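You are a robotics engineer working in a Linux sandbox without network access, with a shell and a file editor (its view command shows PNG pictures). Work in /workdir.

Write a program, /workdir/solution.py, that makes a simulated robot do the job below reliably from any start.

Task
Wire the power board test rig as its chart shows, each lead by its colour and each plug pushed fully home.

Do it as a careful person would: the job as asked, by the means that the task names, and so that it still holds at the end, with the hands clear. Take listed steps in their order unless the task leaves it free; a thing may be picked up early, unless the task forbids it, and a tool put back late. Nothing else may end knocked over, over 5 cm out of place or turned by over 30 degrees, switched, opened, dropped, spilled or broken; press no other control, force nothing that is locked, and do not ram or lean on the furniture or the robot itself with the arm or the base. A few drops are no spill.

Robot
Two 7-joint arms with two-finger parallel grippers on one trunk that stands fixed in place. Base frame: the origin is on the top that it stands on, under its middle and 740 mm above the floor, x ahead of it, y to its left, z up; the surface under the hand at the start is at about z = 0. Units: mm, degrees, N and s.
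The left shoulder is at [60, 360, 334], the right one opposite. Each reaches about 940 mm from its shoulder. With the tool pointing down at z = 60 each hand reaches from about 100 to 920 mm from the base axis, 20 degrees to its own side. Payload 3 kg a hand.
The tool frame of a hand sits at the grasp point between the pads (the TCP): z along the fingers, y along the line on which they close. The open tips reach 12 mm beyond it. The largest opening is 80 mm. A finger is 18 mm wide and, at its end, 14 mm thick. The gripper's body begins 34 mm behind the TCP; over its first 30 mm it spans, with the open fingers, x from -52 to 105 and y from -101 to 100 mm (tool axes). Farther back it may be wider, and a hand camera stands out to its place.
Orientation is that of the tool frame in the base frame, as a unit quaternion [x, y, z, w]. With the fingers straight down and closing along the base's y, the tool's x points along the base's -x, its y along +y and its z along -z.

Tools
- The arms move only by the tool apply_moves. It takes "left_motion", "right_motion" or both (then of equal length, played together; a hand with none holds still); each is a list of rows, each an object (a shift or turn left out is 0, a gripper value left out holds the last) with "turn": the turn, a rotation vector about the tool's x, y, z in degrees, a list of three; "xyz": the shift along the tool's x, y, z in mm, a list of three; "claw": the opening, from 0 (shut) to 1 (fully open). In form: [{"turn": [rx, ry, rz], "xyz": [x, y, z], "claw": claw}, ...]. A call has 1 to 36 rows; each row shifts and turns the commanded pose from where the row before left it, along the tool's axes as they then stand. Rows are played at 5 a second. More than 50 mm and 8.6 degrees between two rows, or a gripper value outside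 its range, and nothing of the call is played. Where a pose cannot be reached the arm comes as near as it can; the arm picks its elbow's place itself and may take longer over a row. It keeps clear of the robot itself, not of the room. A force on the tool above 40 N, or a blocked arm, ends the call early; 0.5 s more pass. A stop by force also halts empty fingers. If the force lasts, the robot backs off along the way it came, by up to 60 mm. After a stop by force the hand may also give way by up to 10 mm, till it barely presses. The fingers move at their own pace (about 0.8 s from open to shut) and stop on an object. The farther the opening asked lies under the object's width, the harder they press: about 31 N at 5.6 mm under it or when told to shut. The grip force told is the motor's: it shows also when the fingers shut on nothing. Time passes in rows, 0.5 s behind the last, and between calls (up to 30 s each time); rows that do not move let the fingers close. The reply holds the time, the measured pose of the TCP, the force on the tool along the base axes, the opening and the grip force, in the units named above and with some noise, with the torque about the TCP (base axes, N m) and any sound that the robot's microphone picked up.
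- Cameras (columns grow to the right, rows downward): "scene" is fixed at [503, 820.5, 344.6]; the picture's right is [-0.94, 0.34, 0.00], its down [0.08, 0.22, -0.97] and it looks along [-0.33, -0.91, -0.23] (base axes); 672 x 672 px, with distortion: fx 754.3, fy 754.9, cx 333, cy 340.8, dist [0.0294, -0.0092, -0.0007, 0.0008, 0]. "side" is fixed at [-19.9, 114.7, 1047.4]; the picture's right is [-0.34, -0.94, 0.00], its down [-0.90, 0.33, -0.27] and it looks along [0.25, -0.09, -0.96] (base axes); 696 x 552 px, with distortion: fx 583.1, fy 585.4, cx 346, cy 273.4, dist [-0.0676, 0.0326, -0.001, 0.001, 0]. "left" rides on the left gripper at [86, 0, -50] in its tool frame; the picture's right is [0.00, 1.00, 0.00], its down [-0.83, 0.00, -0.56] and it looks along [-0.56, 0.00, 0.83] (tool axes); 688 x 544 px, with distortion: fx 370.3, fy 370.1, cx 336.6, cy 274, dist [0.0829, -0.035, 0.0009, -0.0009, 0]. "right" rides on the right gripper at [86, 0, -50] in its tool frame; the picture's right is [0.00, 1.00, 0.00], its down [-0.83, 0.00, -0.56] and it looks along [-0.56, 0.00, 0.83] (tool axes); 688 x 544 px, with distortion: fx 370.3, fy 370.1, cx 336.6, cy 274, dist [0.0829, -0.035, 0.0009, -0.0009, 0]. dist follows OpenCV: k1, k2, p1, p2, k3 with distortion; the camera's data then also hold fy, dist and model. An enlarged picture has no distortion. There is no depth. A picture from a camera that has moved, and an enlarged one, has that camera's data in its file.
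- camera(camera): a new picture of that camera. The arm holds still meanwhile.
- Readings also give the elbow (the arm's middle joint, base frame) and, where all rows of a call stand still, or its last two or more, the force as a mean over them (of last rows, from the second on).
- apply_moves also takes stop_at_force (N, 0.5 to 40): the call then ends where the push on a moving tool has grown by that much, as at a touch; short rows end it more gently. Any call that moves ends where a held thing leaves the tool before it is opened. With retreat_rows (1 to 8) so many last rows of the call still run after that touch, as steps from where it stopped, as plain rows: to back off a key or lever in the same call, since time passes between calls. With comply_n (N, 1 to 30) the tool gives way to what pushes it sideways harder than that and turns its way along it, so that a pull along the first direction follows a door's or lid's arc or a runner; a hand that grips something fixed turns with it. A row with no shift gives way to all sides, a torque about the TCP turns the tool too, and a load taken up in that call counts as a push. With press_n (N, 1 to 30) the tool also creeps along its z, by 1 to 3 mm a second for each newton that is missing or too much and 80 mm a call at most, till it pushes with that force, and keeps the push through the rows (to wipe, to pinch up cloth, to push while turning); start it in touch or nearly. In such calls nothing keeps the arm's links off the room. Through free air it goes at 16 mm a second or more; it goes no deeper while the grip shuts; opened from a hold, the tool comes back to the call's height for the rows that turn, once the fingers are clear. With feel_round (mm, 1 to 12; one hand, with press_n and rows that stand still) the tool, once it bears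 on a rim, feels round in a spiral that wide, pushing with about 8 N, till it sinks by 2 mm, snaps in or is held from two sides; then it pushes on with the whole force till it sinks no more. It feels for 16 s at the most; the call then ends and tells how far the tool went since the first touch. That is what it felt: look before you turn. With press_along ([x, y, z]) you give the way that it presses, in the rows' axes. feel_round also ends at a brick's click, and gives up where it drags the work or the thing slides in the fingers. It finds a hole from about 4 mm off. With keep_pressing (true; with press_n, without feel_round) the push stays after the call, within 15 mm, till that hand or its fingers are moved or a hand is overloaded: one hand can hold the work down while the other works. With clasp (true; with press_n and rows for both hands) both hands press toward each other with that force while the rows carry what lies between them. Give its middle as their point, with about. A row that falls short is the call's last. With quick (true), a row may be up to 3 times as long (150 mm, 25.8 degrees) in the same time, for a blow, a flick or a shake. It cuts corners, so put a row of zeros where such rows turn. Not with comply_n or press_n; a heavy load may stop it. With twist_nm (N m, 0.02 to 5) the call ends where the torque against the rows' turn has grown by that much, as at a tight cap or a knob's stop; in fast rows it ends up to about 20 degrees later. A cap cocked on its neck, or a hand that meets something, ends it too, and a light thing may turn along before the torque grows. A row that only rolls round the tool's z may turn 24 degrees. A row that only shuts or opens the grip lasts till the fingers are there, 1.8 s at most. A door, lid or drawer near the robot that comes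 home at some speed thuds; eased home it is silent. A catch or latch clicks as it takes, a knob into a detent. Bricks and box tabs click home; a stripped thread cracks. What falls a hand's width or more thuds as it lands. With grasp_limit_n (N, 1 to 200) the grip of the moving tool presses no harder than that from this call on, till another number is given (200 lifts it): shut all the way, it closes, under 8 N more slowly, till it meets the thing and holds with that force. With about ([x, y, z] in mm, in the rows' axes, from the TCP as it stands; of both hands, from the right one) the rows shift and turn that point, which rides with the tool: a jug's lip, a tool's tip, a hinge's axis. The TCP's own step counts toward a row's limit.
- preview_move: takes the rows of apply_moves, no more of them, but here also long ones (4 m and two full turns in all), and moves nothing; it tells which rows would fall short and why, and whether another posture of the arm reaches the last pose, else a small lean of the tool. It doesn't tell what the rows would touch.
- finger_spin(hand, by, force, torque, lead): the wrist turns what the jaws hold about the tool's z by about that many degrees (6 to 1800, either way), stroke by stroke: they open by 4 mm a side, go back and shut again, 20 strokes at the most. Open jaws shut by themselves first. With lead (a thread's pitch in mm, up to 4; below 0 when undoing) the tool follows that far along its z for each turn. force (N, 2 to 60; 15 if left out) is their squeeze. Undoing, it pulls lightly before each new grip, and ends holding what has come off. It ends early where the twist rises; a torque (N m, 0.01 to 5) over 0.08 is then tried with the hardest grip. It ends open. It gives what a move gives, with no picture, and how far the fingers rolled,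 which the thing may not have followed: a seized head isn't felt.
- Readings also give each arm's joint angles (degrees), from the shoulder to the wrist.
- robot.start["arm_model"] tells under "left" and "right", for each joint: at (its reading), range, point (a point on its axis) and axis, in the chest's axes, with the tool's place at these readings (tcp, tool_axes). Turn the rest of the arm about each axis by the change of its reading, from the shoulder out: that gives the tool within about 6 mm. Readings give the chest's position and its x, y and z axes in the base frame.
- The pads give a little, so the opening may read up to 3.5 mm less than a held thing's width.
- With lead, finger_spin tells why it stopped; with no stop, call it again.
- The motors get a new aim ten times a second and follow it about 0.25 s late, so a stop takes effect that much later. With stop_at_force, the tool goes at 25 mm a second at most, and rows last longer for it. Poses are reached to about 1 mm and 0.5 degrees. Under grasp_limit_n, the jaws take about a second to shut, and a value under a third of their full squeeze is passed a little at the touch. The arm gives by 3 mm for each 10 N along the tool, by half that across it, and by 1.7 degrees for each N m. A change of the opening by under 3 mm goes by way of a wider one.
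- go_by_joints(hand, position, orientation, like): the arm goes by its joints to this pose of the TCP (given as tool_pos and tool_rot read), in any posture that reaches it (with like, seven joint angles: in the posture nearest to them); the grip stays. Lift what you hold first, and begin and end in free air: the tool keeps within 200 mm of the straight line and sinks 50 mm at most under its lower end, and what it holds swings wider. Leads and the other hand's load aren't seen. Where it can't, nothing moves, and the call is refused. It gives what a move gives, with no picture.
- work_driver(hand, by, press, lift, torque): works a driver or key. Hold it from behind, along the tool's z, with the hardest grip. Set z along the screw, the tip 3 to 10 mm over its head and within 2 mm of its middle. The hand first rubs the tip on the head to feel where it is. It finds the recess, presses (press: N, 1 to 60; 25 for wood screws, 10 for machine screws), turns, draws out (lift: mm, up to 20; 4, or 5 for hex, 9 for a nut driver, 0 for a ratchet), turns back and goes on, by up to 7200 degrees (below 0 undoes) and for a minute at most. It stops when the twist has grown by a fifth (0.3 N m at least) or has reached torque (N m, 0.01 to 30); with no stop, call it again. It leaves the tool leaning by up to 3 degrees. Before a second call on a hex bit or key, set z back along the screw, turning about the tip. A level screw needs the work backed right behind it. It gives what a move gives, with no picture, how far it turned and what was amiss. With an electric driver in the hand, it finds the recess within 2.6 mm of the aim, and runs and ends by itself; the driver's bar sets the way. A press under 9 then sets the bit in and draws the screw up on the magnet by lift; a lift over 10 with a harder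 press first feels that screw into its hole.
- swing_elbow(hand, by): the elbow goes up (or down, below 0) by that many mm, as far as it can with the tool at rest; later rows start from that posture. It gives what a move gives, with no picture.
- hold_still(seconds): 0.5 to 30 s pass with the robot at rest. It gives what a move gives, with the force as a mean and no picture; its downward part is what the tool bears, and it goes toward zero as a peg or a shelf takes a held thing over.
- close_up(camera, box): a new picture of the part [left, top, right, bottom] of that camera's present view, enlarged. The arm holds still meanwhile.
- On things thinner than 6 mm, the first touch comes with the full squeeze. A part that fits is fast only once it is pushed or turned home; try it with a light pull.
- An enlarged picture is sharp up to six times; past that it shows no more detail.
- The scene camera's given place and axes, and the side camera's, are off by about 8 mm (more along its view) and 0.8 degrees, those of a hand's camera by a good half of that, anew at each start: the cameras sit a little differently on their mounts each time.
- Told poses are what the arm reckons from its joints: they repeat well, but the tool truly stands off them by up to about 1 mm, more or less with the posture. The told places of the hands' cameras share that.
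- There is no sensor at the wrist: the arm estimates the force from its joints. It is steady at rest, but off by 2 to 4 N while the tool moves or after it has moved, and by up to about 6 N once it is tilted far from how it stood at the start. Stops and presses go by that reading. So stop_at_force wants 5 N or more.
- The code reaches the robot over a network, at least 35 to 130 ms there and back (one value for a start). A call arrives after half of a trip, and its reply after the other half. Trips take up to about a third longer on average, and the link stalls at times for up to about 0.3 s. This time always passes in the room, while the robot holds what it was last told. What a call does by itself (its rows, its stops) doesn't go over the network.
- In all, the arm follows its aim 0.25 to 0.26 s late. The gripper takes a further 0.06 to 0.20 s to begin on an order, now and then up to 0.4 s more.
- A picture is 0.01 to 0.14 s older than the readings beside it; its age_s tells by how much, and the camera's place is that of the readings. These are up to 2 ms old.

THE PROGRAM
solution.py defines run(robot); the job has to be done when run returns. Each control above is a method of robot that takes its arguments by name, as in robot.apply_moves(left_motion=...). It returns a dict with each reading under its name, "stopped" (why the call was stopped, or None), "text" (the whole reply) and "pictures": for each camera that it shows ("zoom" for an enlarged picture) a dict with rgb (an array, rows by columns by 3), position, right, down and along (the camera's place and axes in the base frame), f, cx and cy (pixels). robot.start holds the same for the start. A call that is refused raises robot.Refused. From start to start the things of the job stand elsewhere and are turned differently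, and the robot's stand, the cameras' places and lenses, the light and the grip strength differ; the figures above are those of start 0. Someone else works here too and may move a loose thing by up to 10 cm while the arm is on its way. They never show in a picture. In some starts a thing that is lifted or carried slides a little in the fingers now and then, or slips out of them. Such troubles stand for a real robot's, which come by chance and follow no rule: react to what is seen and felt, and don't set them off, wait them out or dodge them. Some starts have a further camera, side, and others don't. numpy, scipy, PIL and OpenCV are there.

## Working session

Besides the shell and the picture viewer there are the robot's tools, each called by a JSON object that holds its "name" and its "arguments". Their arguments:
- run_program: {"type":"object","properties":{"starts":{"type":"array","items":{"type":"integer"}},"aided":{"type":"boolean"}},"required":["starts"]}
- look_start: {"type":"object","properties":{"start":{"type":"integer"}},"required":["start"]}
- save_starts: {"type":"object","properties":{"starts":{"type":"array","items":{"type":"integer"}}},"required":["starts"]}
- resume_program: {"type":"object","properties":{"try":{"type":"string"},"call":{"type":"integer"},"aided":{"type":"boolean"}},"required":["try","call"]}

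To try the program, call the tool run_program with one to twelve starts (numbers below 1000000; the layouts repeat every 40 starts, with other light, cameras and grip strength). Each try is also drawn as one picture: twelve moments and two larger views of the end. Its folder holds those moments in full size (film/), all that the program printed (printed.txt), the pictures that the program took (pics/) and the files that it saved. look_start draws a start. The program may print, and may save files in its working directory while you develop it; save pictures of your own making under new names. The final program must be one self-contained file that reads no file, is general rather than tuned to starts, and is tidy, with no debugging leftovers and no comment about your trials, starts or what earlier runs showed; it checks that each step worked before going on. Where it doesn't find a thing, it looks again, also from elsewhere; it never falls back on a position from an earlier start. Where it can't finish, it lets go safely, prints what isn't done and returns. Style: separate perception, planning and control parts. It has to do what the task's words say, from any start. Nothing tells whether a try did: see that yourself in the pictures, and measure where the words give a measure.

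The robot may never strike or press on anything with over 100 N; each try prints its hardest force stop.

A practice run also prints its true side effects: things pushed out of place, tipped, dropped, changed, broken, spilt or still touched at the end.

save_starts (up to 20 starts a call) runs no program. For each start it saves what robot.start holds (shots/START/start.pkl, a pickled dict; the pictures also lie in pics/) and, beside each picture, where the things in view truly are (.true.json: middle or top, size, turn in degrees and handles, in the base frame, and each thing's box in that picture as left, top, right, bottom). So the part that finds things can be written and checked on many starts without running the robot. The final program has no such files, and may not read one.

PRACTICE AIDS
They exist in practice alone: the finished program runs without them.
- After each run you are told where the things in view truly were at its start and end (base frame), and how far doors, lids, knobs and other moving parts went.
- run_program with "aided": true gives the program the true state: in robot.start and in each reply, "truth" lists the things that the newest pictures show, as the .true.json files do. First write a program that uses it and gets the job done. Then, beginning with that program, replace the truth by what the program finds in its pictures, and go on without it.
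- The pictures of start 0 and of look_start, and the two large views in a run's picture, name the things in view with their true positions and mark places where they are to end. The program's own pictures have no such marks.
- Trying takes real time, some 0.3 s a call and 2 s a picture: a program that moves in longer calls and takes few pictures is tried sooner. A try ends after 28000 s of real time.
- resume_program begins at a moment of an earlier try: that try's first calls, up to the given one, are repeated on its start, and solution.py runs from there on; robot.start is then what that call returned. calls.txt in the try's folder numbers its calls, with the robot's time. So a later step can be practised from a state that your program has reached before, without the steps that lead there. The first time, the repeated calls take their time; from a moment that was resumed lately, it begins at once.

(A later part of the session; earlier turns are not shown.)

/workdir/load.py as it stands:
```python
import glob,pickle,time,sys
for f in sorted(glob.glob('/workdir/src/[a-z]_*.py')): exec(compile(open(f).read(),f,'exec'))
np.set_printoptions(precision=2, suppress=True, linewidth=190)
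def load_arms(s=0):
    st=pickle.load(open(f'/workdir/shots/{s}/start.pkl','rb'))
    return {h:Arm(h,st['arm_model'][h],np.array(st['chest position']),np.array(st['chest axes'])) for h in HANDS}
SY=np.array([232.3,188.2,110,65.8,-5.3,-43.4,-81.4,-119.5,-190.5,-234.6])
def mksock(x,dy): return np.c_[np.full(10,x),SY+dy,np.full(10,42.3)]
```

```bash
cd /workdir && grep -v '^  #' runs/014_start0/log.txt | cut -c1-420
```

```text
PROBE [300.   0.  30. 180.   0.] [  0.   0.  30. 180.   0.] 31 left hand would fall short: row 18, 19, 20, 21, 22, 23, 24, 25, 26, 27, 28, 29, 30, 31 (row 18: the arm would meet the robot's body; short by 8.0 mm and 0.0 degrees; no clear posture reaches the last pose from here)
PROBE [300.   0.  30.  90.   0.] [ 0.  0. 30. 90.  0.] 31 left hand would fall short: row 18, 19, 20, 21, 22, 23, 24, 25, 26, 27, 28, 29, 30, 31 (row 18: the arm would meet the robot's body; short by 5.0 mm and 0.0 degrees; no clear posture reaches the last pose from here)
PROBE [300.   0.  30.   0.   0.] [ 0.  0. 30.  0.  0.] 31 left hand would fall short: row 1, 2, 3, 4, 5, 6, 7, 8, 9, 10, 11, 12, 13, 14, 15, 16, 17, 18, 19, 20, 21, 22, 23, 24, 25, 26, 27, 28, 29, 30, 31 (row 1: the arm would meet the robot's body; short by 107.0 mm and 72.0 degrees; no clear posture reaches the last pose from here)
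PROBE [300.   0. 150. 180.   0.] [  0.   0. 150. 180.   0.] 31 left hand would fall short: row 20, 21, 22, 23, 24, 25, 26, 27, 28, 29, 30, 31 (row 20: the arm would meet the robot's body; short by 10.0 mm and 0.0 degrees; no clear posture reaches the last pose from here)
PROBE [300.   0. 150.  90.   0.] [  0.   0. 150.  90.   0.] 31 left hand would fall short: row 21, 22, 23, 24, 25, 26, 27, 28, 29, 30, 31 (row 21: the arm would meet the robot's body; short by 6.0 mm and 0.0 degrees; no clear posture reaches the last pose from here)
PROBE [300.   0. 150.   0.   0.] [  0.   0. 150.   0.   0.] 31 left hand would fall short: row 1, 2, 3, 4, 5, 6, 7, 8, 9, 10, 11, 12, 13, 14, 15, 16, 17, 18, 19, 20, 21, 22, 23, 24, 25, 26, 27, 28, 29, 30, 31 (row 1: the arm would meet the robot's body; short by 60.0 mm and 73.0 degrees; no clear posture reaches the last pose from here)
PROBE [300.   0. 300. 180.   0.] [  0.   0. 300. 180.   0.] 31 left hand would fall short: row 25, 26, 27, 28, 29, 30, 31 (row 25: the arm would meet the robot's body; short by 10.0 mm and 0.0 degrees; no clear posture reaches the last pose from here; it does with the tool turned by [-30.0, 0.0, 0.0] degrees about the base axes)
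PROBE [300.   0. 300.  90.   0.] [  0.   0. 300.  90.   0.] 31 left hand would fall short: row 24, 25, 26, 27, 28, 29, 30, 31 (row 24: the arm would meet the robot's body; short by 9.0 mm and 0.0 degrees; no clear posture reaches the last pose from here)
PROBE [300.   0. 300.   0.   0.] [  0.   0. 300.   0.   0.] 31 left hand would fall short: row 1, 2, 3, 4, 5, 6, 7, 8, 9, 10, 11, 12, 13, 14, 15, 16, 17, 18, 19, 20, 21, 22, 23, 24, 25, 26, 27, 28, 29, 30, 31 (row 1: the arm would meet the robot's body; short by 0.0 mm and 73.0 degrees; no clear posture reaches the last pose from here; it does with the tool turned by [-21.0, 21.0, 0.0] degrees about the base axes)
PROBE [300.   0. 420. 180.   0.] [  0.   0. 420. 180.   0.] 31 left hand would fall short: row 27, 28, 29, 30, 31 (row 27: the arm would meet the robot's body; short by 10.0 mm and 0.0 degrees; no clear posture reaches the last pose from here; it does with the tool turned by [-21.0, 21.0, 0.0] degrees about the base axes)
PROBE [300.   0. 420.  90.   0.] [  0.   0. 420.  90.   0.] 31 left hand would fall short: row 27, 28, 29, 30, 31 (row 27: the arm would meet the robot's body; short by 7.0 mm and 0.0 degrees; no clear posture reaches the last pose from here; it does with the tool turned by [0.0, 30.0, 0.0] degrees about the base axes)
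PROBE [300.   0. 420.   0.   0.] [  0.   0. 420.   0.   0.] 31 left hand would fall short: row 1, 2, 3, 4, 5, 6, 7, 8, 9, 10, 11, 12, 13, 14, 15, 16, 17, 18, 19, 20, 21, 22, 23, 24, 25, 26, 27, 28, 29, 30, 31 (row 1: the arm would meet the robot's body; short by 48.0 mm and 73.0 degrees; another posture of the arm reaches the last pose)
PROBE [ 300. -100.   30.   90.    0.] [   0. -100.   30.   90.    0.] 31 left hand would fall short: row 27, 28, 29, 30, 31 (row 27: the arm would meet the robot's body; short by 6.0 mm and 0.0 degrees; no clear posture reaches the last pose from here; it does with the tool turned by [21.0, 21.0, 0.0] degrees about the base axes)
PROBE [ 300. -160.   30.   90.    0.] [   0. -160.   30.   90.    0.] 31 left hand would fall short: row 30 (row 30: the arm would meet the robot's body; short by 10.0 mm and 0.0 degrees; another posture of the arm reaches the last pose)
PROBE [300. -60.  30.  90.   0.] [ 300. -360.   30.   90.    0.] 31 every row is in reach
PROBE [ 300. -300.   30.   90.    0.] [  60. -300.   30.   90.    0.] 25 left hand would fall short: row 6, 7, 8, 9, 10, 11, 12, 13, 14, 15, 16, 17, 18, 19, 20, 21, 22, 23, 24, 25 (row 6: the arm would meet the robot's body; short by 4.0 mm and 0.0 degrees; no clear posture reaches the last pose from here)
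```

```bash
cd /workdir; ls; wc -l src/*.py dev.py e1.py load.py; cat src/a_base.py src/b_view.py src/c_sockets.py src/d_things.py
```

```text
dev.py
e1.py
geo.py
kin.py
load.py
mont.py
pics
runs
shots
solution.py
src
start0
t.py
truth.py
v
vw.py
xlib.py
   50 src/a_base.py
   80 src/b_view.py
   99 src/c_sockets.py
   13 src/d_things.py
  173 src/g_arm.py
  119 src/h_routes.py
  103 src/i_plans.py
  112 src/m_control.py
   32 dev.py
   19 e1.py
    8 load.py
  808 total
"""Wires the power board test rig as its chart shows.

Lengths are in mm and angles in degrees; places are in the robot's base frame.
Parts: geometry, perception, planning, control, and the job itself.
"""
from dataclasses import dataclass

import cv2
import numpy as np
from scipy import ndimage
from scipy.optimize import least_squares
from scipy.spatial.transform import Rotation

# ======================================================================================
# Geometry
# ======================================================================================

X_AXIS, Y_AXIS, UP = np.eye(3)
HANDS = {"left": 1.0, "right": -1.0}            # the side (sign of y) of each arm

# The hand camera in the tool frame; its axes are the columns right, down, along.
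CAMERA_AT = np.array([86.0, 0.0, -50.0])
CAMERA_AXES = np.array([[0.0, -0.8265, -0.563], [1.0, 0.0, 0.0], [0.0, -0.563, 0.8265]])

# Sizes of the work.
SOCKET_COUNT = 10
PANEL_Z = 42.3                                  # height of the instruments' socket panels
RING_RADIUS = 8.5                               # the coloured ring round a socket
PLUG_RADIUS, BARREL_LENGTH = 5.5, 30.0          # a plug's coloured barrel
PIN_RADIUS, PIN_LENGTH = 2.0, 16.0
CABLE_RADIUS = 2.2


def unit(v):
    v = np.asarray(v, float)
    return v / np.maximum(np.linalg.norm(v, axis=-1, keepdims=True), 1e-12)


def turn(axis, degrees):
    return Rotation.from_rotvec(unit(axis) * np.radians(degrees)).as_matrix()


def axes_from(z, x):
    """A frame with the given z axis and with its x axis as near to x as can be."""
    z = unit(z)
    x = unit(x - z * np.dot(x, z))
    return np.column_stack([x, np.cross(z, x), z])


TOOL_DOWN = axes_from(-UP, -X_AXIS)


# ======================================================================================
# Perception
# ======================================================================================

class View:
    """A picture with its camera's pose, corrected by the calibration of that camera's mount."""

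    def __init__(self, picture, mount=np.zeros(6)):
        self.image = np.asarray(picture["rgb"], np.float32)
        self.focal = np.array([picture["f"], picture.get("fy", picture["f"])], float)
        self.centre = np.array([picture["cx"], picture["cy"]], float)
        self.dist = np.asarray(picture.get("dist", np.zeros(5)), float)
        self.told_position = np.asarray(picture["position"], float)
        self.told_axes = Rotation.from_matrix(
            np.column_stack([picture["right"], picture["down"], picture["along"]])).as_matrix()
        self.set_mount(mount)

    def set_mount(self, mount):
        """mount: the camera's shift (mm) and turn (degrees) from its told pose, in its own axes."""
        self.position = self.told_position + self.told_axes @ mount[:3]
        self.axes = self.told_axes @ Rotation.from_rotvec(np.radians(mount[3:])).as_matrix()

    def project(self, points):
        """Pixels of points; those behind the camera fall far outside the picture."""
        local = (np.asarray(points, float) - self.position) @ self.axes
        depth = np.maximum(local[..., 2], 1e-3)
        x, y = local[..., 0] / depth, local[..., 1] / depth
        k1, k2, p1, p2, k3 = self.dist
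        r2 = np.minimum(x * x + y * y, 2.0)
        gain = 1 + r2 * (k1 + r2 * (k2 + r2 * k3))
        u = x * gain + 2 * p1 * x * y + p2 * (r2 + 2 * x * x)
        v = y * gain + p1 * (r2 + 2 * y * y) + 2 * p2 * x * y
        return np.clip(np.stack([u, v], -1) * self.focal + self.centre, -2e4, 2e4)

    def rays(self, pixels):
        pixels = np.asarray(pixels, float)
        matrix = np.array([[self.focal[0], 0, self.centre[0]], [0, self.focal[1], self.centre[1]], [0, 0, 1]])
        flat = cv2.undistortPoints(pixels.reshape(-1, 1, 2), matrix, self.dist).reshape(pixels.shape)
        return unit(np.concatenate([flat, np.ones_like(flat[..., :1])], -1) @ self.axes.T)

    def on_level(self, pixels, z):
        rays = self.rays(pixels)
        return self.position + rays * (z - self.position[2]) / rays[..., 2:]

    def shows(self, points, border=2):
        pixels = self.project(points)
        size = np.array(self.image.shape[1::-1]) - 1
        return np.all((pixels >= border) & (pixels <= size - border), -1)

    def sample(self, points):
        """Colours at a two-dimensional array of points."""
        pixels = self.project(points).astype(np.float32)
        return cv2.remap(self.image, pixels[..., 0], pixels[..., 1], cv2.INTER_LINEAR,
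                         borderMode=cv2.BORDER_REPLICATE)


def level_grid(x_range, y_range, z, step):
    x, y = np.meshgrid(np.arange(*x_range, step), np.arange(*y_range, step), indexing="ij")
    return np.stack([x, y, np.full_like(x, z)], -1)


def circle_directions(count):
    angles = np.arange(count) * 2 * np.pi / count
    return np.stack([np.cos(angles), np.sin(angles), np.zeros(count)], -1)


def peaks(score, spacing, least):
    """Indices of the local maxima over least, the best first."""
    found = np.argwhere((score == ndimage.maximum_filter(score, spacing)) & (score > least))
    return found[np.argsort(-score[tuple(found.T)])]


def peak_positions(profiles):
    """Where each row is greatest, between its samples."""
    best = np.clip(profiles.argmax(1), 1, profiles.shape[1] - 2)
    before, at, after = (profiles[np.arange(len(best)), best + k] for k in (-1, 0, 1))
    return best + np.clip(0.5 * (before - after) / np.minimum(before - 2 * at + after, -1e-9), -1, 1)


# ---- Sockets -------------------------------------------------------------------------

def disc_contrast(flat, radius, gap):
    """How clearly a disc of that radius (pixels) stands out all round, at each pixel."""
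    steps = []
    for direction in circle_directions(12)[:, :2]:
        inner, outer = (np.roll(flat, -np.round(direction * r).astype(int), (0, 1))
                        for r in (radius - gap, radius + gap))
        steps.append(outer - inner)
    steps = np.array(steps)
    return np.sort(np.sum(steps * unit(steps.mean(0)), -1), 0)[1]


def fit_ring(view, guess):
    """The middle of the socket ring near guess and the share of its rim seen, or None."""
    directions = circle_directions(48)
    middle = np.array(guess, float)
    radius = RING_RADIUS
    for reach in (3.5, 2.0):
        radii = np.arange(radius - reach, radius + reach + 0.01, 0.125)
        points = middle + directions[:, None] * radii[:, None]
        colours = view.sample(points)
        across = unit(np.median(colours[:, -1] - colours[:, 0], 0))
        slope = ndimage.gaussian_filter1d(colours @ across, 3, axis=1, order=1, mode="nearest")
        rim = np.interp(peak_positions(slope), np.arange(len(radii)), radii)
        usable = view.shows(points[:, -1]) & (slope.max(1) > 0.3 * np.median(slope.max(1)))
        design = np.column_stack([directions[:, :2], np.ones(len(rim))])
        good = usable
        for tolerance in (1.5, 0.8, 0.5, 0.35):
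            if good.sum() < 16:
                return None
            fit = np.linalg.lstsq(design[good], rim[good], rcond=None)[0]
            good = usable & (np.abs(design @ fit - rim) < tolerance)
        middle[:2] += fit[:2]
        radius = fit[2]
    return (middle, good.mean()) if abs(radius - RING_RADIUS) < 1.0 else None


def find_rings(view):
    """The middles of the free sockets that a view shows."""
    grid = level_grid((220.0, 480.0), (-480.0, 480.0), PANEL_Z, 0.8)
    flat = np.sqrt(cv2.GaussianBlur(view.sample(grid), (0, 0), 1.0))
    score = disc_contrast(flat, RING_RADIUS / 0.8, 2.4) * view.shows(grid, 12)
    rings = []
    for index in peaks(score, 15, 0.5)[:30]:
        ring = fit_ring(view, grid[tuple(index)])
        if ring and ring[1] > 0.75:
            rings.append(ring[0])
    rings = np.reshape(rings, (-1, 3))
    return rings[largest_row(rings)]


def largest_row(points):
    """Which points lie on the fullest straight row that runs across in front of the robot."""
    best = np.zeros(len(points), bool)
    for point in points:
        for slope in np.linspace(-0.2, 0.2, 21):
            near = np.abs(points[:, 0] - point[0] - slope * (points[:, 1] - point[1])) < 6
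            if near.sum() > best.sum():
                best = near
    return best & (best.sum() > 2)


def group_sightings(views):
    """For each socket, from left to right, its (view, pixel) in the views that show it."""
    groups = []
    for view in views:
        rings = find_rings(view)
        for ring in rings:
            near = [g for g in groups if np.linalg.norm(np.mean(g["places"], 0) - ring) < 17]
            if not near:
                groups.append({"places": [], "seen": []})
                near = groups[-1:]
            near[0]["places"].append(ring)
            near[0]["seen"].append((view, view.project(ring)))
    groups = [g for g in groups if len(g["seen"]) >= 2]
    groups.sort(key=lambda g: -g["places"][0][1])
    return [g["seen"] for g in groups]


def calibrate(views):
    """The camera's mount and the sockets' places that best explain the views, or None if a socket is missing."""
    sightings = group_sightings(views)
    if len(sightings) != SOCKET_COUNT:
        return None

    def misfit(unknowns):
        mount, sockets = unknowns[:6], unknowns[6:].reshape(-1, 3)
        for view in views:
            view.set_mount(mount)
        errors = [view.project(socket) - pixel for socket, seen in zip(sockets, sightings) for view, pixel in seen]
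        return np.concatenate([*errors, (sockets[:, 2] - PANEL_Z) * 0.3, mount * 0.02])

    guess = [np.mean([view.on_level(pixel, PANEL_Z) for view, pixel in seen], 0) for seen in sightings]
    fit = least_squares(misfit, np.concatenate([np.zeros(6), *guess]), loss="soft_l1", f_scale=0.4)
    if np.median(np.abs(misfit(fit.x))) > 0.6:
        return None
    return fit.x[:6], fit.x[6:].reshape(-1, 3)


@dataclass
class Plug:
    """A plug's pose: the middle of its barrel's front face, and the way its pin points."""
    front: np.ndarray
    direction: np.ndarray

    def point(self, back):
        return self.front - np.multiply.outer(back, self.direction)

    def in_frame(self, position, axes):
        return Plug((self.front - position) @ axes, self.direction @ axes)
```

```bash
cd /workdir; cat src/g_arm.py src/h_routes.py
```

```text
# ======================================================================================
# Planning
# ======================================================================================

# ---- The arms and the room -----------------------------------------------------------

# Spheres (x, y, z, radius) in the tool frame that cover the wrist, the hand and its camera.
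WRIST_SPHERES = [(0, 0, -242, 52), (0, 0, -197, 50), (0, 0, -160, 46), (0, 0, -125, 46), (0, 62, -122, 30)]
HAND_SPHERES = ([(0, y, -78, 30) for y in (-75, -38, 0, 38, 75)]
                + [(x, y, -43, 9) for x in (-12, 12) for y in np.linspace(-93, 93, 11)]
                + [(-47, y, z, 6) for y in (-11, 11) for z in (-50, -76)]
                + [(89, 0, -66, 19), (58, 0, -80, 10)]
                + [(0, y, z, 9) for y, z in ((-16, 0), (16, 0), (-24, -22), (24, -22))])
TOOL_SPHERES = np.array(WRIST_SPHERES + HAND_SPHERES, float)
UPPER_ARM, FOREARM, WRIST = slice(0, 5), slice(7, 11), slice(13, 20)    # indices into Arm.spheres
HAND = slice(20, None)


class Arm:
    """Kinematics of one arm. Postures q come in arrays with one row of joint angles each."""

    def __init__(self, name, model, chest, chest_axes):
        self.name = name
        self.limits = np.array(model["range"], float)
        self.reference = np.array(model["at"], float)
        self.points = np.array(model["point"]) @ chest_axes + chest
        self.axes = unit(np.array(model["axis"]) @ chest_axes)
        self.tcp = np.array(model["tcp"]) @ chest_axes + chest
        self.tool = Rotation.from_matrix((np.array(model["tool_axes"]) @ chest_axes).T).as_matrix()
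        self.skew = np.array([np.cross(np.eye(3), axis) for axis in self.axes])

    def frames(self, q):
        """The tool's place and axes, and each joint's point and axis."""
        angle = np.radians(np.atleast_2d(q) - self.reference)[..., None, None]
        joints = np.eye(3) + np.sin(angle) * self.skew + (1 - np.cos(angle)) * (self.skew @ self.skew)
        turned = np.broadcast_to(np.eye(3), (len(angle), 3, 3))
        shift = np.zeros((len(angle), 3))
        points, axes = [], []
        for j in range(7):
            points.append(turned @ self.points[j] + shift)
            axes.append(turned @ self.axes[j])
            turned = turned @ joints[:, j]
            shift = points[-1] - turned @ self.points[j]
        return turned @ self.tcp + shift, turned @ self.tool, np.stack(points, 1), np.stack(axes, 1)

    def solve(self, q, position, axes=None, steps=4):
        """Moves the joints as little as possible to a tool pose, as the robot's own control does.

        Without axes only the place is held. Also returns what is left of the error, in mm.
        """
        lever = 300.0
        q = np.array(np.atleast_2d(q), float)
        for _ in range(steps):
            at, tool, points, joint_axes = self.frames(q)
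            error = (position - at) / lever
            jacobian = np.cross(joint_axes, at[:, None] - points) / lever
            if axes is not None:
                twist = Rotation.from_matrix(axes @ tool.transpose(0, 2, 1)).as_rotvec()
                error = np.concatenate([error, twist], 1)
                jacobian = np.concatenate([jacobian, joint_axes], 2)
            normal = jacobian.transpose(0, 2, 1) @ jacobian + 1e-4 * np.eye(error.shape[1])
            change = (jacobian @ np.linalg.solve(normal, error[..., None]))[..., 0]
            change *= np.minimum(1, 0.5 / np.maximum(np.abs(change).max(1, keepdims=True), 1e-9))
            q = np.clip(q + np.degrees(change), *self.limits.T)
        return q, np.linalg.norm(error, axis=1) * lever

    def postures(self, position, axes, tries=120):
        """A spread of the ordinary postures that reach a tool pose: none with the shoulder turned over."""
        seeds = np.random.default_rng(0).uniform((-90, -30, -90, 100, -150, -10, -190), (90, 60, 90, 165, 150, 110, 100),
                                                 (tries, 7))
        q, error = self.solve(seeds, position, axes, steps=22)
        q = q[(error < 0.5) & np.all(np.abs(q[:, :3]) < (125, 75, 125), 1)]
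        return q[np.unique(np.round(q / 14), axis=0, return_index=True)[1]]

    def joint_margin(self, q):
        return np.minimum(q - self.limits[:, 0], self.limits[:, 1] - q).min(-1)

    def spheres(self, q):
        at, tool, points, axes = self.frames(q)
        shoulder, elbow, wrist = points[:, 1], points[:, 3], points[:, 5]
        forearm = axes[:, 4] * np.sign(np.sum(axes[:, 4] * (wrist - elbow), 1))[:, None]
        links = [(shoulder + k * axes[:, 1], 62) for k in (-60, 60)]
        links += [(shoulder + k * (points[:, 2] - shoulder), 62) for k in (0.35, 0.6, 0.85)]
        links += [(elbow + k * axes[:, 3], 58) for k in (-50, 50)]
        links += [(wrist - k * forearm, 60) for k in (370, 300, 230)]
        links += [(wrist - k * forearm + side * axes[:, 5], 38) for k, side in ((170, 60), (115, 78), (65, 85))]
        links += [(wrist + 65 * axes[:, 5], 55), (wrist, 55)]
        centres = np.concatenate([np.stack([centre for centre, _ in links], 1),
                                  at[:, None] + TOOL_SPHERES[:, :3] @ tool.transpose(0, 2, 1)], 1)
        return centres, np.concatenate([[radius for _, radius in links], TOOL_SPHERES[:, 3]])


def box_distance(points, low, high):
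    beyond = np.maximum(np.asarray(low) - points, points - np.asarray(high))
    return np.sqrt(np.sum(np.maximum(beyond, 0) ** 2, -1)) + np.minimum(beyond.max(-1), 0)


def segment_distance(points, start, end):
    offset, span = points - np.asarray(start, float), np.subtract(end, start, dtype=float)
    along = np.clip(offset @ span / (span @ span), 0, 1)
    return np.sqrt(np.sum((offset - along[..., None] * span) ** 2, -1))


def sphere_gaps(centres, radii, other_centres, other_radii):
    """For each sphere, the gap to the nearest of the others."""
    square = (np.sum(centres ** 2, -1)[..., None] + np.sum(other_centres ** 2, -1)[..., None, :]
              - 2 * centres @ np.swapaxes(other_centres, -1, -2))
    return (np.sqrt(np.maximum(square, 0)) - other_radii).min(-1) - radii


class Room:
    """What the arms must keep clear of. The rig's parts are placed from its sockets."""

    def __init__(self, arms):
        self.arms = arms
        self.resting = {}                       # each arm's posture while the other one works
        self.plugged = []                       # the sockets that hold a plug
        self.row_x, self.left_y, self.right_y = 300.0, 400.0, -230.0    # a wide berth till the rig is seen

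    def place_rig(self, sockets):
        self.row_x, self.left_y, self.right_y = sockets[:, 0].mean(), sockets[0, 1] + 33, sockets[-1, 1] - 31

    @property
    def front_x(self):
        return self.row_x - 19

    def furniture_distance(self, points, in_transit):
        x, z = points[..., 0] - self.row_x, points[..., 2]
        cases = box_distance(points, (self.front_x, self.right_y, -99), (self.row_x + 108, self.left_y, PANEL_Z))
        displays = np.maximum(
            box_distance(points, (self.row_x + 55, self.right_y, 0), (self.row_x + 108, self.left_y, 100)),
            (55 - x) * 0.84 + (z - PANEL_Z) * 0.54)
        chart = np.maximum((122 - x) * 0.955 + z * 0.296, z - 275)
        gaps = [z, cases, displays, chart, 320 - x, points[..., 1] - (self.right_y - 290)]
        for socket in self.plugged:
            gaps.append(segment_distance(points, socket, socket + 34 * UP) - PLUG_RADIUS)
        if in_transit:
            gaps.append(z - 30)
            for socket in self.plugged:
                gaps.append(box_distance(points, socket - (50, 70, 50), socket + (30, 70, 45)))
        return np.min(gaps, 0)

    def robot_gaps(self, arm, centres, radii):
        """Each sphere's gap to the trunk with its camera post, to both arms' bases and to the other arm."""
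        gaps = np.min([segment_distance(centres, (0, 0, -50), (0, 0, 20)) - 62,
                       box_distance(centres, (-106, -28, 60), (88, 28, 117)),
                       segment_distance(centres, (-9, 0, 107), (-200, 0, 1020)) - 25], 0) - radii
        for other in self.arms.values():
            foot = other.points[0] * (1, 1, 0)
            base = np.minimum(segment_distance(centres, foot, other.points[0]) - 66,
                              box_distance(centres, foot - (160, 95, 50), foot + (70, 95, 45))) - radii
            first = FOREARM.start if other is arm else 0
            gaps[:, first:] = np.minimum(gaps, base)[:, first:]
            if other is not arm:
                other_centres, other_radii = other.spheres(self.resting[other.name])
                gaps = np.minimum(gaps, sphere_gaps(centres, radii, other_centres[0], other_radii) - 10)
        for part, own in ((slice(WRIST.start, None), UPPER_ARM), (HAND, slice(FOREARM.start, WRIST.start))):
            gaps[:, part] = np.minimum(gaps[:, part], sphere_gaps(centres[:, part], radii[part],
                                                                  centres[:, own], radii[own]))
        return gaps

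    def safety(self, arm, q, in_transit=False):
        """1 where a posture has ample room in every respect, down to 0 at a touch or a joint's limit."""
        q = np.atleast_2d(q)
        centres, radii = arm.spheres(q)
        wanted = np.full(len(radii), 30.0)
        wanted[HAND] = 20.0 if in_transit else 7.0
        furniture = (self.furniture_distance(centres, in_transit) - radii) / wanted
        body = self.robot_gaps(arm, centres, radii).min(1)
        inside = -box_distance(centres[:, -1], (-100, -600, -100), (700, 600, 650))
        return np.min([furniture.min(1), (body - 6) / 24, inside / 30, arm.joint_margin(q) / 10, np.ones(len(q))], 0)


# ---- Routes --------------------------------------------------------------------------
# A tool pose is written as a key: x, y, z, heading, lean. The heading is the compass direction
# of the hand's camera side. With a lean over 0 that side is low and the fingers point away from it.

SAFE = 0.35                                     # the least safety that a route may have


def key_at(position, heading, lean):
    return np.array([*position, heading, lean], float)


def shifted(key, shift):
    return key + np.concatenate([shift, np.zeros(np.shape(shift)[:-1] + (2,))], -1)


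def attitude(key):
    key = np.asarray(key, float)
    return Rotation.from_euler("ZY", key[..., 3:], degrees=True).as_matrix() @ axes_from(-UP, X_AXIS)


def compass(degrees):
    angle = np.radians(degrees)
    return np.stack([np.cos(angle), np.sin(angle), 0 * angle], -1)


def bearing(vector):
    return np.degrees(np.arctan2(vector[..., 1], vector[..., 0]))


def wrapped(degrees):
    return (degrees + 180) % 360 - 180


def trace(route, length=30.0, angle=7.5):
    """Splits a route (keys along the first axis, possibly in batches) into short steps."""
    steps = []
    for start, end in zip(route[:-1], route[1:]):
        change = end - start
        count = max(np.linalg.norm(change[..., :3], axis=-1).max() / length,
                    np.linalg.norm(change[..., 3:], axis=-1).max() / angle)
        count = max(1, int(np.ceil(count)))
        steps += [start + change * k / count for k in range(1, count + 1)]
    return steps


def rehearse(room, arm, q, route):
    """Plays routes from the postures q, one of each per row. Gives the least safety met, and the last postures."""
    q = np.array(np.atleast_2d(q), float)
    route = [np.broadcast_to(key, (len(q), 5)) for key in route]
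    least = np.ones(len(q))
    for key in trace(route, 35.0, 9.0):
        alive = np.flatnonzero(least > 0)
        if not len(alive):
            break
        moved, error = arm.solve(q[alive], key[alive, :3], attitude(key[alive]), steps=3)
        swing = np.abs(moved - q[alive]).max(1)
        least[alive] = np.min([least[alive], room.safety(arm, moved), (45 - swing) / 15, 2 - error], 0)
        q[alive] = moved
    return least, q


def safe_postures(room, arm, key, in_transit=True):
    """Postures at a key, with their safety; those that are like the arm's present one come first."""
    present = room.resting[arm.name]
    nearest, error = arm.solve(present, key[:3], attitude(key), steps=20)
    q = np.concatenate([nearest[error < 0.5], arm.postures(key[:3], attitude(key))])
    if not len(q):
        return q, np.zeros(0)
    safety = room.safety(arm, q, in_transit)
    order = np.argsort(np.abs(q - present).sum(1) / 600 - safety)
    order = order[safety[order] > SAFE]
    return q[order], safety[order]


def find_way(room, arm, goal):
    """Postures through which the empty hand can go from where it is to the goal, or None."""
    start = room.resting[arm.name]
    needed = min(0.8, room.safety(arm, [start, goal], True).min() - 0.1)

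    def clear(a, b):
        count = 2 + int(np.abs(b - a).max() / 4)
        return room.safety(arm, np.linspace(a, b, count), True).min() >= needed

    if clear(start, goal):
        return [goal]
    random = np.random.default_rng(0)
    trees = ([(start, None)], [(goal, None)])
    for attempt in range(1500):
        grown, other = trees[attempt % 2], trees[1 - attempt % 2]
        aim = start + (goal - start) * random.random(7) + random.normal(0, 15 + attempt / 25, 7)
        parent = min(grown, key=lambda node: np.sum((node[0] - aim) ** 2))
        aim = parent[0] + (aim - parent[0]) * min(1, 60 / np.abs(aim - parent[0]).max())
        if not clear(parent[0], aim):
            continue
        grown.append((aim, parent))
        mate = min(other, key=lambda node: np.sum((node[0] - aim) ** 2))
        if clear(aim, mate[0]):
            way = branch(grown[-1])[::-1] + branch(mate)
            return shortened(way if attempt % 2 == 0 else way[::-1], clear)[1:]
    return None


def branch(node):
    return [node[0]] + (branch(node[1]) if node[1] else [])


def shortened(way, clear):
    for far in range(len(way) - 1, 0, -1):
        if far == 1 or clear(way[0], way[far]):
            return [way[0]] + shortened(way[far:], clear)
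    return way


def viewpoint(target, heading, lean, distance):
    """The key from which the hand's camera looks at a target."""
    axes = attitude(key_at(target, heading, lean))
    return key_at(target - axes @ (CAMERA_AT + distance * CAMERA_AXES[:, 2]), heading, lean)
```

```bash
cd /workdir; cat src/i_plans.py src/m_control.py dev.py e1.py load.py mont.py
```

```text
# ---- Plugging in ---------------------------------------------------------------------
# The hand takes a lying plug at a slant of 45 degrees and tips it upright by leaning as far the other way.

GRASP_BACK = 21.0                               # from the barrel's front to the TCP
GRASP_ABOVE = 9.8                               # from the barrel's axis to the TCP
ARRIVAL = 150.0 * UP                            # from a grasp to where the empty hand arrives
LIFT = 100.0 * UP
OVER_SOCKET = 70.0 * UP                         # from a seated plug to where it is brought


@dataclass
class Plan:
    hand: str
    posture: np.ndarray                         # at the start of the route
    route: list
    merit: float


def slanted_grasp(plug):
    rise = np.degrees(np.arcsin(plug.direction[2]))
    return key_at(plug.point(GRASP_BACK) + GRASP_ABOVE * UP, bearing(plug.direction), max(-45 - rise, -46))


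def seated_key(held, socket, heading):
    """The tool's key with the held plug (given in the tool frame) upright and home in the socket."""
    key = np.zeros(np.shape(heading) + (5,))
    key[..., 3], key[..., 4] = heading, np.degrees(np.arctan2(held.direction[0], held.direction[2]))
    key[..., :3] = socket - attitude(key) @ held.front
    return key


def way_out(seated):
    back = shifted(seated, -40 * attitude(seated)[..., 2])
    return [back, shifted(back, 80 * UP)]


def carry_routes(start, held, socket, count):
    """Random routes from start to above the socket, that come at it from the front; and their seated keys."""
    random = np.random.default_rng(1)
    turn_by = wrapped(180 + random.choice(np.arange(-40, 41, 10), count) - start[3])
    other_way = (np.abs(turn_by) > 90) & (random.random(count) < 0.5)
    seated = seated_key(held, socket, start[3] + turn_by - 360 * np.sign(turn_by) * other_way)
    over = shifted(seated, OVER_SOCKET)
    second = start + (over - start) * random.uniform(0.4, 1.2, (count, 5)).clip(0, 1)
    second[:, :3] = over[:, :3] + random.uniform((-110, -30, -10), (-40, 30, 30), (count, 3))
    first = start + (second - start) * random.uniform(-0.2, 1.2, (count, 5)).clip(0, 1)
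    first[:, 0] = np.minimum(first[:, 0] + random.uniform(0, 90, count), socket[0] - 50)
    return [np.tile(start, (count, 1)), first, second, over], seated


def cable_winding(route, anchor):
    """The most that the cable, which leaves opposite the heading, gets wound round the fingers on a route."""
    steps = np.array([route[0], *trace(route)])
    towards = np.unwrap(bearing(anchor - steps[..., :3]), period=360, axis=0)
    winding = steps[..., 3] + 180 - towards
    return np.abs(winding - winding[0] + wrapped(winding[0])).max(0)


def best_carry(room, arm, postures, start, held, socket, tether, count=240):
    """The best of many routes from one of the postures at start: its posture's index, the route and its merit."""
    route, seated = carry_routes(start, held, socket, count)
    merit = -np.abs(wrapped(seated[:, 3] - 180)) / 150 - np.maximum(cable_winding(route, tether.anchor) - 150, 0) / 200
    chosen = np.flatnonzero(tether.allows(route))
    if not len(chosen):
        return None
    index = np.arange(len(chosen)) % len(postures)
    route = [key[chosen] for key in route]
    safety, _ = rehearse(room, arm, postures[index], [*route, seated[chosen], *way_out(seated[chosen])])
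    best = np.argmax(np.where(safety > SAFE, np.minimum(safety, 0.8) + merit[chosen], -9))
    if safety[best] <= SAFE:
        return None
    return index[best], [key[best] for key in route], min(safety[best], 0.8) + merit[chosen][best]


@dataclass
class Tether:
    """Where a plug's cable runs to, and how far from there the hand may take the plug."""
    anchor: np.ndarray
    reach: float = np.inf

    def allows(self, route):
        distances = np.linalg.norm(np.array(route)[..., :3] - self.anchor, axis=-1)
        return distances.max(0) <= np.maximum(self.reach, distances[0] + 5)


def plan_plugging(room, plug, socket, tether):
    """The best plan to take a lying plug straight to a socket, or None. Its route begins where the hand arrives."""
    grasp = slanted_grasp(plug)
    held = plug.in_frame(grasp[:3], attitude(grasp))
    approach = [shifted(grasp, ARRIVAL), grasp, shifted(grasp, LIFT)]
    plans = []
    for name, arm in room.arms.items():
        arrivals, _ = safe_postures(room, arm, approach[0])
        if len(arrivals):
            safety, lifted = rehearse(room, arm, arrivals, approach)
            fit = np.flatnonzero(safety > max(SAFE, min(safety.max() - 0.2, 0.7)))
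            carry = len(fit) and best_carry(room, arm, lifted[fit], approach[-1], held, socket, tether, 400)
            if carry:
                index = fit[carry[0]]
                plans.append(Plan(name, arrivals[index], approach[:2] + carry[1], carry[2] + min(safety[index], 0.8) / 2))
    return max(plans, key=lambda plan: plan.merit, default=None)


# ======================================================================================
# Control
# ======================================================================================

class Setback(Exception):
    """A step did not work out; the job takes stock and tries again."""


class Link:
    """The robot's controls, with its latest readings."""

    def __init__(self, robot):
        self.robot = robot
        self.readings = dict(robot.start)

    def call(self, control, **arguments):
        try:
            reply = getattr(self.robot, control)(**arguments)
        except self.robot.Refused as refusal:
            raise Setback(f"{control} was refused: {refusal}") from refusal
        self.readings.update(reply)
        return reply


class Hand:
    """One arm with its gripper and its camera."""

    def __init__(self, link, room, name):
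        self.link, self.room, self.name = link, room, name
        self.arm = room.arms[name]
        self.mount = np.zeros(6)
        room.resting[name] = self.reading("joint angles")

    def reading(self, what):
        return np.array(self.link.readings[f"{self.name}_{what}"], float)

    @property
    def position(self):
        return self.reading("tool_pos")

    @property
    def axes(self):
        return Rotation.from_quat(self.reading("tool_rot")).as_matrix()

    @property
    def key(self):
        axes = self.axes
        heading = bearing(axes[:, 1]) + 90
        return key_at(self.position, heading, np.degrees(np.arctan2(-axes[:, 2] @ compass(heading), -axes[2, 2])))

    def call(self, control, **arguments):
        reply = self.link.call(control, **arguments)
        self.room.resting[self.name] = self.reading("joint angles")
        return reply

    def play(self, rows, **options):
        """Plays rows till one is stopped; gives the last reply."""
        for first in range(0, len(rows), 36):
            reply = self.call("apply_moves", **{f"{self.name}_motion": rows[first:first + 36]}, **options)
            if reply["stopped"]:
                break
        return reply

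    def rows_along(self, route, length):
        position, axes = self.position, self.axes
        start = self.key
        start[3] = route[0][3] + wrapped(start[3] - route[0][3])
        rows = []
        for key in trace([start, *route], length):
            turned = Rotation.from_matrix(axes.T @ attitude(key)).as_rotvec(degrees=True)
            rows.append({"xyz": (axes.T @ (key[:3] - position)).tolist(), "turn": turned.tolist()})
            position, axes = key[:3], attitude(key)
        return rows

    def follow(self, *route, length=30.0, **options):
        """Takes the tool through the keys of a route, and makes sure that it got to the end."""
        reply = self.play(self.rows_along(route, length), **options)
        if reply["stopped"]:
            raise Setback(f"the {self.name} hand was {reply['stopped']}")
        if np.linalg.norm(self.position - route[-1][:3]) > 8:
            raise Setback(f"the {self.name} hand fell short of its aim")

    def travel(self, goal):
        """Takes the empty hand to a posture through free air."""
        way = find_way(self.room, self.arm, goal)
        if way is None:
            raise Setback(f"the {self.name} arm finds no way")
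        for stop in way:
            start = self.room.resting[self.name]
            count = int(np.ceil(np.abs(stop - start).max() / 70))
            for q in np.linspace(start, stop, count + 1)[1:]:
                at, tool = self.arm.frames(q)[:2]
                reply = self.call("go_by_joints", hand=self.name, position=at[0].tolist(), like=q.tolist(),
                                  orientation=Rotation.from_matrix(tool[0]).as_quat().tolist())
                if reply["stopped"]:
                    raise Setback(f"the {self.name} hand was {reply['stopped']}")

    def travel_to(self, key):
        postures, _ = safe_postures(self.room, self.arm, key)
        if not len(postures):
            raise Setback(f"the {self.name} arm has no safe posture at {key.round()}")
        self.travel(postures[0])

    def open_to(self, width):
        self.play([{"claw": width / 80}])

    def look(self, box=None):
        if box is None:
            return View(self.link.call("camera", camera=self.name)["pictures"][self.name], self.mount)
        return View(self.link.call("close_up", camera=self.name, box=box)["pictures"]["zoom"], self.mount)

# ---- development only
import builtins, pickle, time as _time
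np.set_printoptions(precision=1, suppress=True, linewidth=200)
_log=open('log.txt','a')
def print(*a): _log.write(' '.join(str(v) for v in a)+'\n'); _log.flush()
def make_arms(st):
    if 'arm_model' not in st: st=pickle.load(open('/workdir/shots/0/start.pkl','rb'))
    return {h:Arm(h,st['arm_model'][h],np.array(st['chest position']),np.array(st['chest axes'])) for h in HANDS}
_call=Link.call
def _logged(self,control,**k):
    self.n=getattr(self,'n',0)+1; t=_time.time()
    try: o=_call(self,control,**k)
    except Setback as e: print('  #%d'%self.n,control,'REFUSED',e,k); raise
    h=k.get('hand') or k.get('camera') or ('left' if 'left_motion' in k else 'right')
    if control in('camera','close_up'): print('  #%d'%self.n,control,h,'dt %.1f'%(_time.time()-t)); return o
    ex={a:b for a,b in k.items() if a in('stop_at_force','press_n','feel_round')}
    print('  #%d'%self.n,control,h,len(k.get(h+'_motion',[])),ex or '',o[h+'_tool_pos'],'q',np.round(o[h+'_joint angles']).astype(int),('dq',np.array(o[h+'_joint angles'])-k['like']) if 'like' in k else '','F',o[h+'_ft_force'],'w',o[h+'_opening'],o.get('heard',''),(o['stopped'] or '')[:90],'t',o['clock'],'dt %.1f'%(_time.time()-t))
    return o
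Link.call=_logged
def true_plugs(o,c):
    T=o['truth']; T=T if isinstance(T,list) else T['things']
    return [t for t in T if t['name']==c+' banana plug']
def snap(hand,name,box=None):
    o=hand.link.call('camera',camera=hand.name) if box is None else hand.link.call('close_up',camera=hand.name,box=box)
    o=dict(o); o['tool']=(hand.position,hand.axes); o['mount']=hand.mount; pickle.dump(o,open(name+'.pkl','wb')); return o
import traceback
def guarded(f):
    def run(robot):
        try: f(robot)
        except Exception: print(traceback.format_exc()); builtins.print('EXC',traceback.format_exc().splitlines()[-1])
    return run
@guarded
def run(robot):
    link=Link(robot); room=Room(make_arms(robot.start)); H={h:Hand(link,room,h) for h in HANDS}
    for h,hand in H.items():
        k=hand.key; k[2]=400; k2=k.copy(); k2[0]=450; hand.follow(k,k2,length=48)
    for h,hand in H.items(): hand.travel_to(key_at([330,400*HANDS[h],420],180,0)); hand.open_to(20)
    hand=H['left']; hand.travel_to(key_at([300,0,300],180,0))
    def probe(*route):
        rows=[]; position,axes=hand.position,hand.axes; keys=[route[0]]+trace(list(route),10)
        for key in keys:
            rows.append({"xyz":(axes.T@(key[:3]-position)).tolist(),"turn":Rotation.from_matrix(axes.T@attitude(key)).as_rotvec(degrees=True).tolist()}); position,axes=key[:3],attitude(key)
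        o=robot.preview_move(left_motion=rows); print('PROBE',route[0],route[-1],len(rows),o['text'][:420].replace('\n',' / '))
    for z in (30,150,300,420):
        for heading in (180,90,0):
            probe(key_at([300,0,z],heading,0),key_at([0,0,z],heading,0))
    for y in (-100,-160):
        probe(key_at([300,y,30],90,0),key_at([0,y,30],90,0))
    probe(key_at([300,-60,30],90,0),key_at([300,-360,30],90,0))
    probe(key_at([300,-300,30],90,0),key_at([60,-300,30],90,0))
import glob,pickle,time,sys
for f in sorted(glob.glob('/workdir/src/[a-z]_*.py')): exec(compile(open(f).read(),f,'exec'))
np.set_printoptions(precision=2, suppress=True, linewidth=190)
def load_arms(s=0):
    st=pickle.load(open(f'/workdir/shots/{s}/start.pkl','rb'))
    return {h:Arm(h,st['arm_model'][h],np.array(st['chest position']),np.array(st['chest axes'])) for h in HANDS}
SY=np.array([232.3,188.2,110,65.8,-5.3,-43.4,-81.4,-119.5,-190.5,-234.6])
def mksock(x,dy): return np.c_[np.full(10,x),SY+dy,np.full(10,42.3)]
import pickle,sys,numpy as np,cv2
def mont(ims,cols,name,scale=1.0,labels=None):
    h=max(i.shape[0] for i in ims);w=max(i.shape[1] for i in ims)
    rows=(len(ims)+cols-1)//cols
    M=np.zeros((rows*h,cols*w,3),np.uint8)
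    for k,i in enumerate(ims):
        i=i.copy()
        if labels: cv2.putText(i,str(labels[k]),(5,25),0,0.9,(255,0,255),2)
        M[k//cols*h:k//cols*h+i.shape[0],k%cols*w:k%cols*w+i.shape[1]]=i
    if scale!=1: M=cv2.resize(M,None,fx=scale,fy=scale,interpolation=cv2.INTER_AREA)
    cv2.imwrite(name,M[...,::-1])
if __name__=='__main__':
    D=[pickle.load(open(f'shots/{s}/start.pkl','rb')) for s in range(30)]
    for s,d in enumerate(D):
        print(s,list(d['pictures']),d['left_tool_pos'],d['right_tool_pos'],d['left_tool_rot'],d['chest position'],d['pictures']['scene']['position'],d['pictures']['scene']['rgb'].shape,d['pictures']['left']['rgb'].shape,d['pictures']['left']['f'], d['pictures'].get('side',{}).get('position'))
    for j in range(0,30,6):
        mont([d['pictures']['side']['rgb'] for d in D[j:j+6]],3,f'v/side{j}.png',labels=range(j,j+6))
        mont([d['pictures']['scene']['rgb'] for d in D[j:j+6]],3,f'v/scene{j}.png',labels=range(j,j+6))
```

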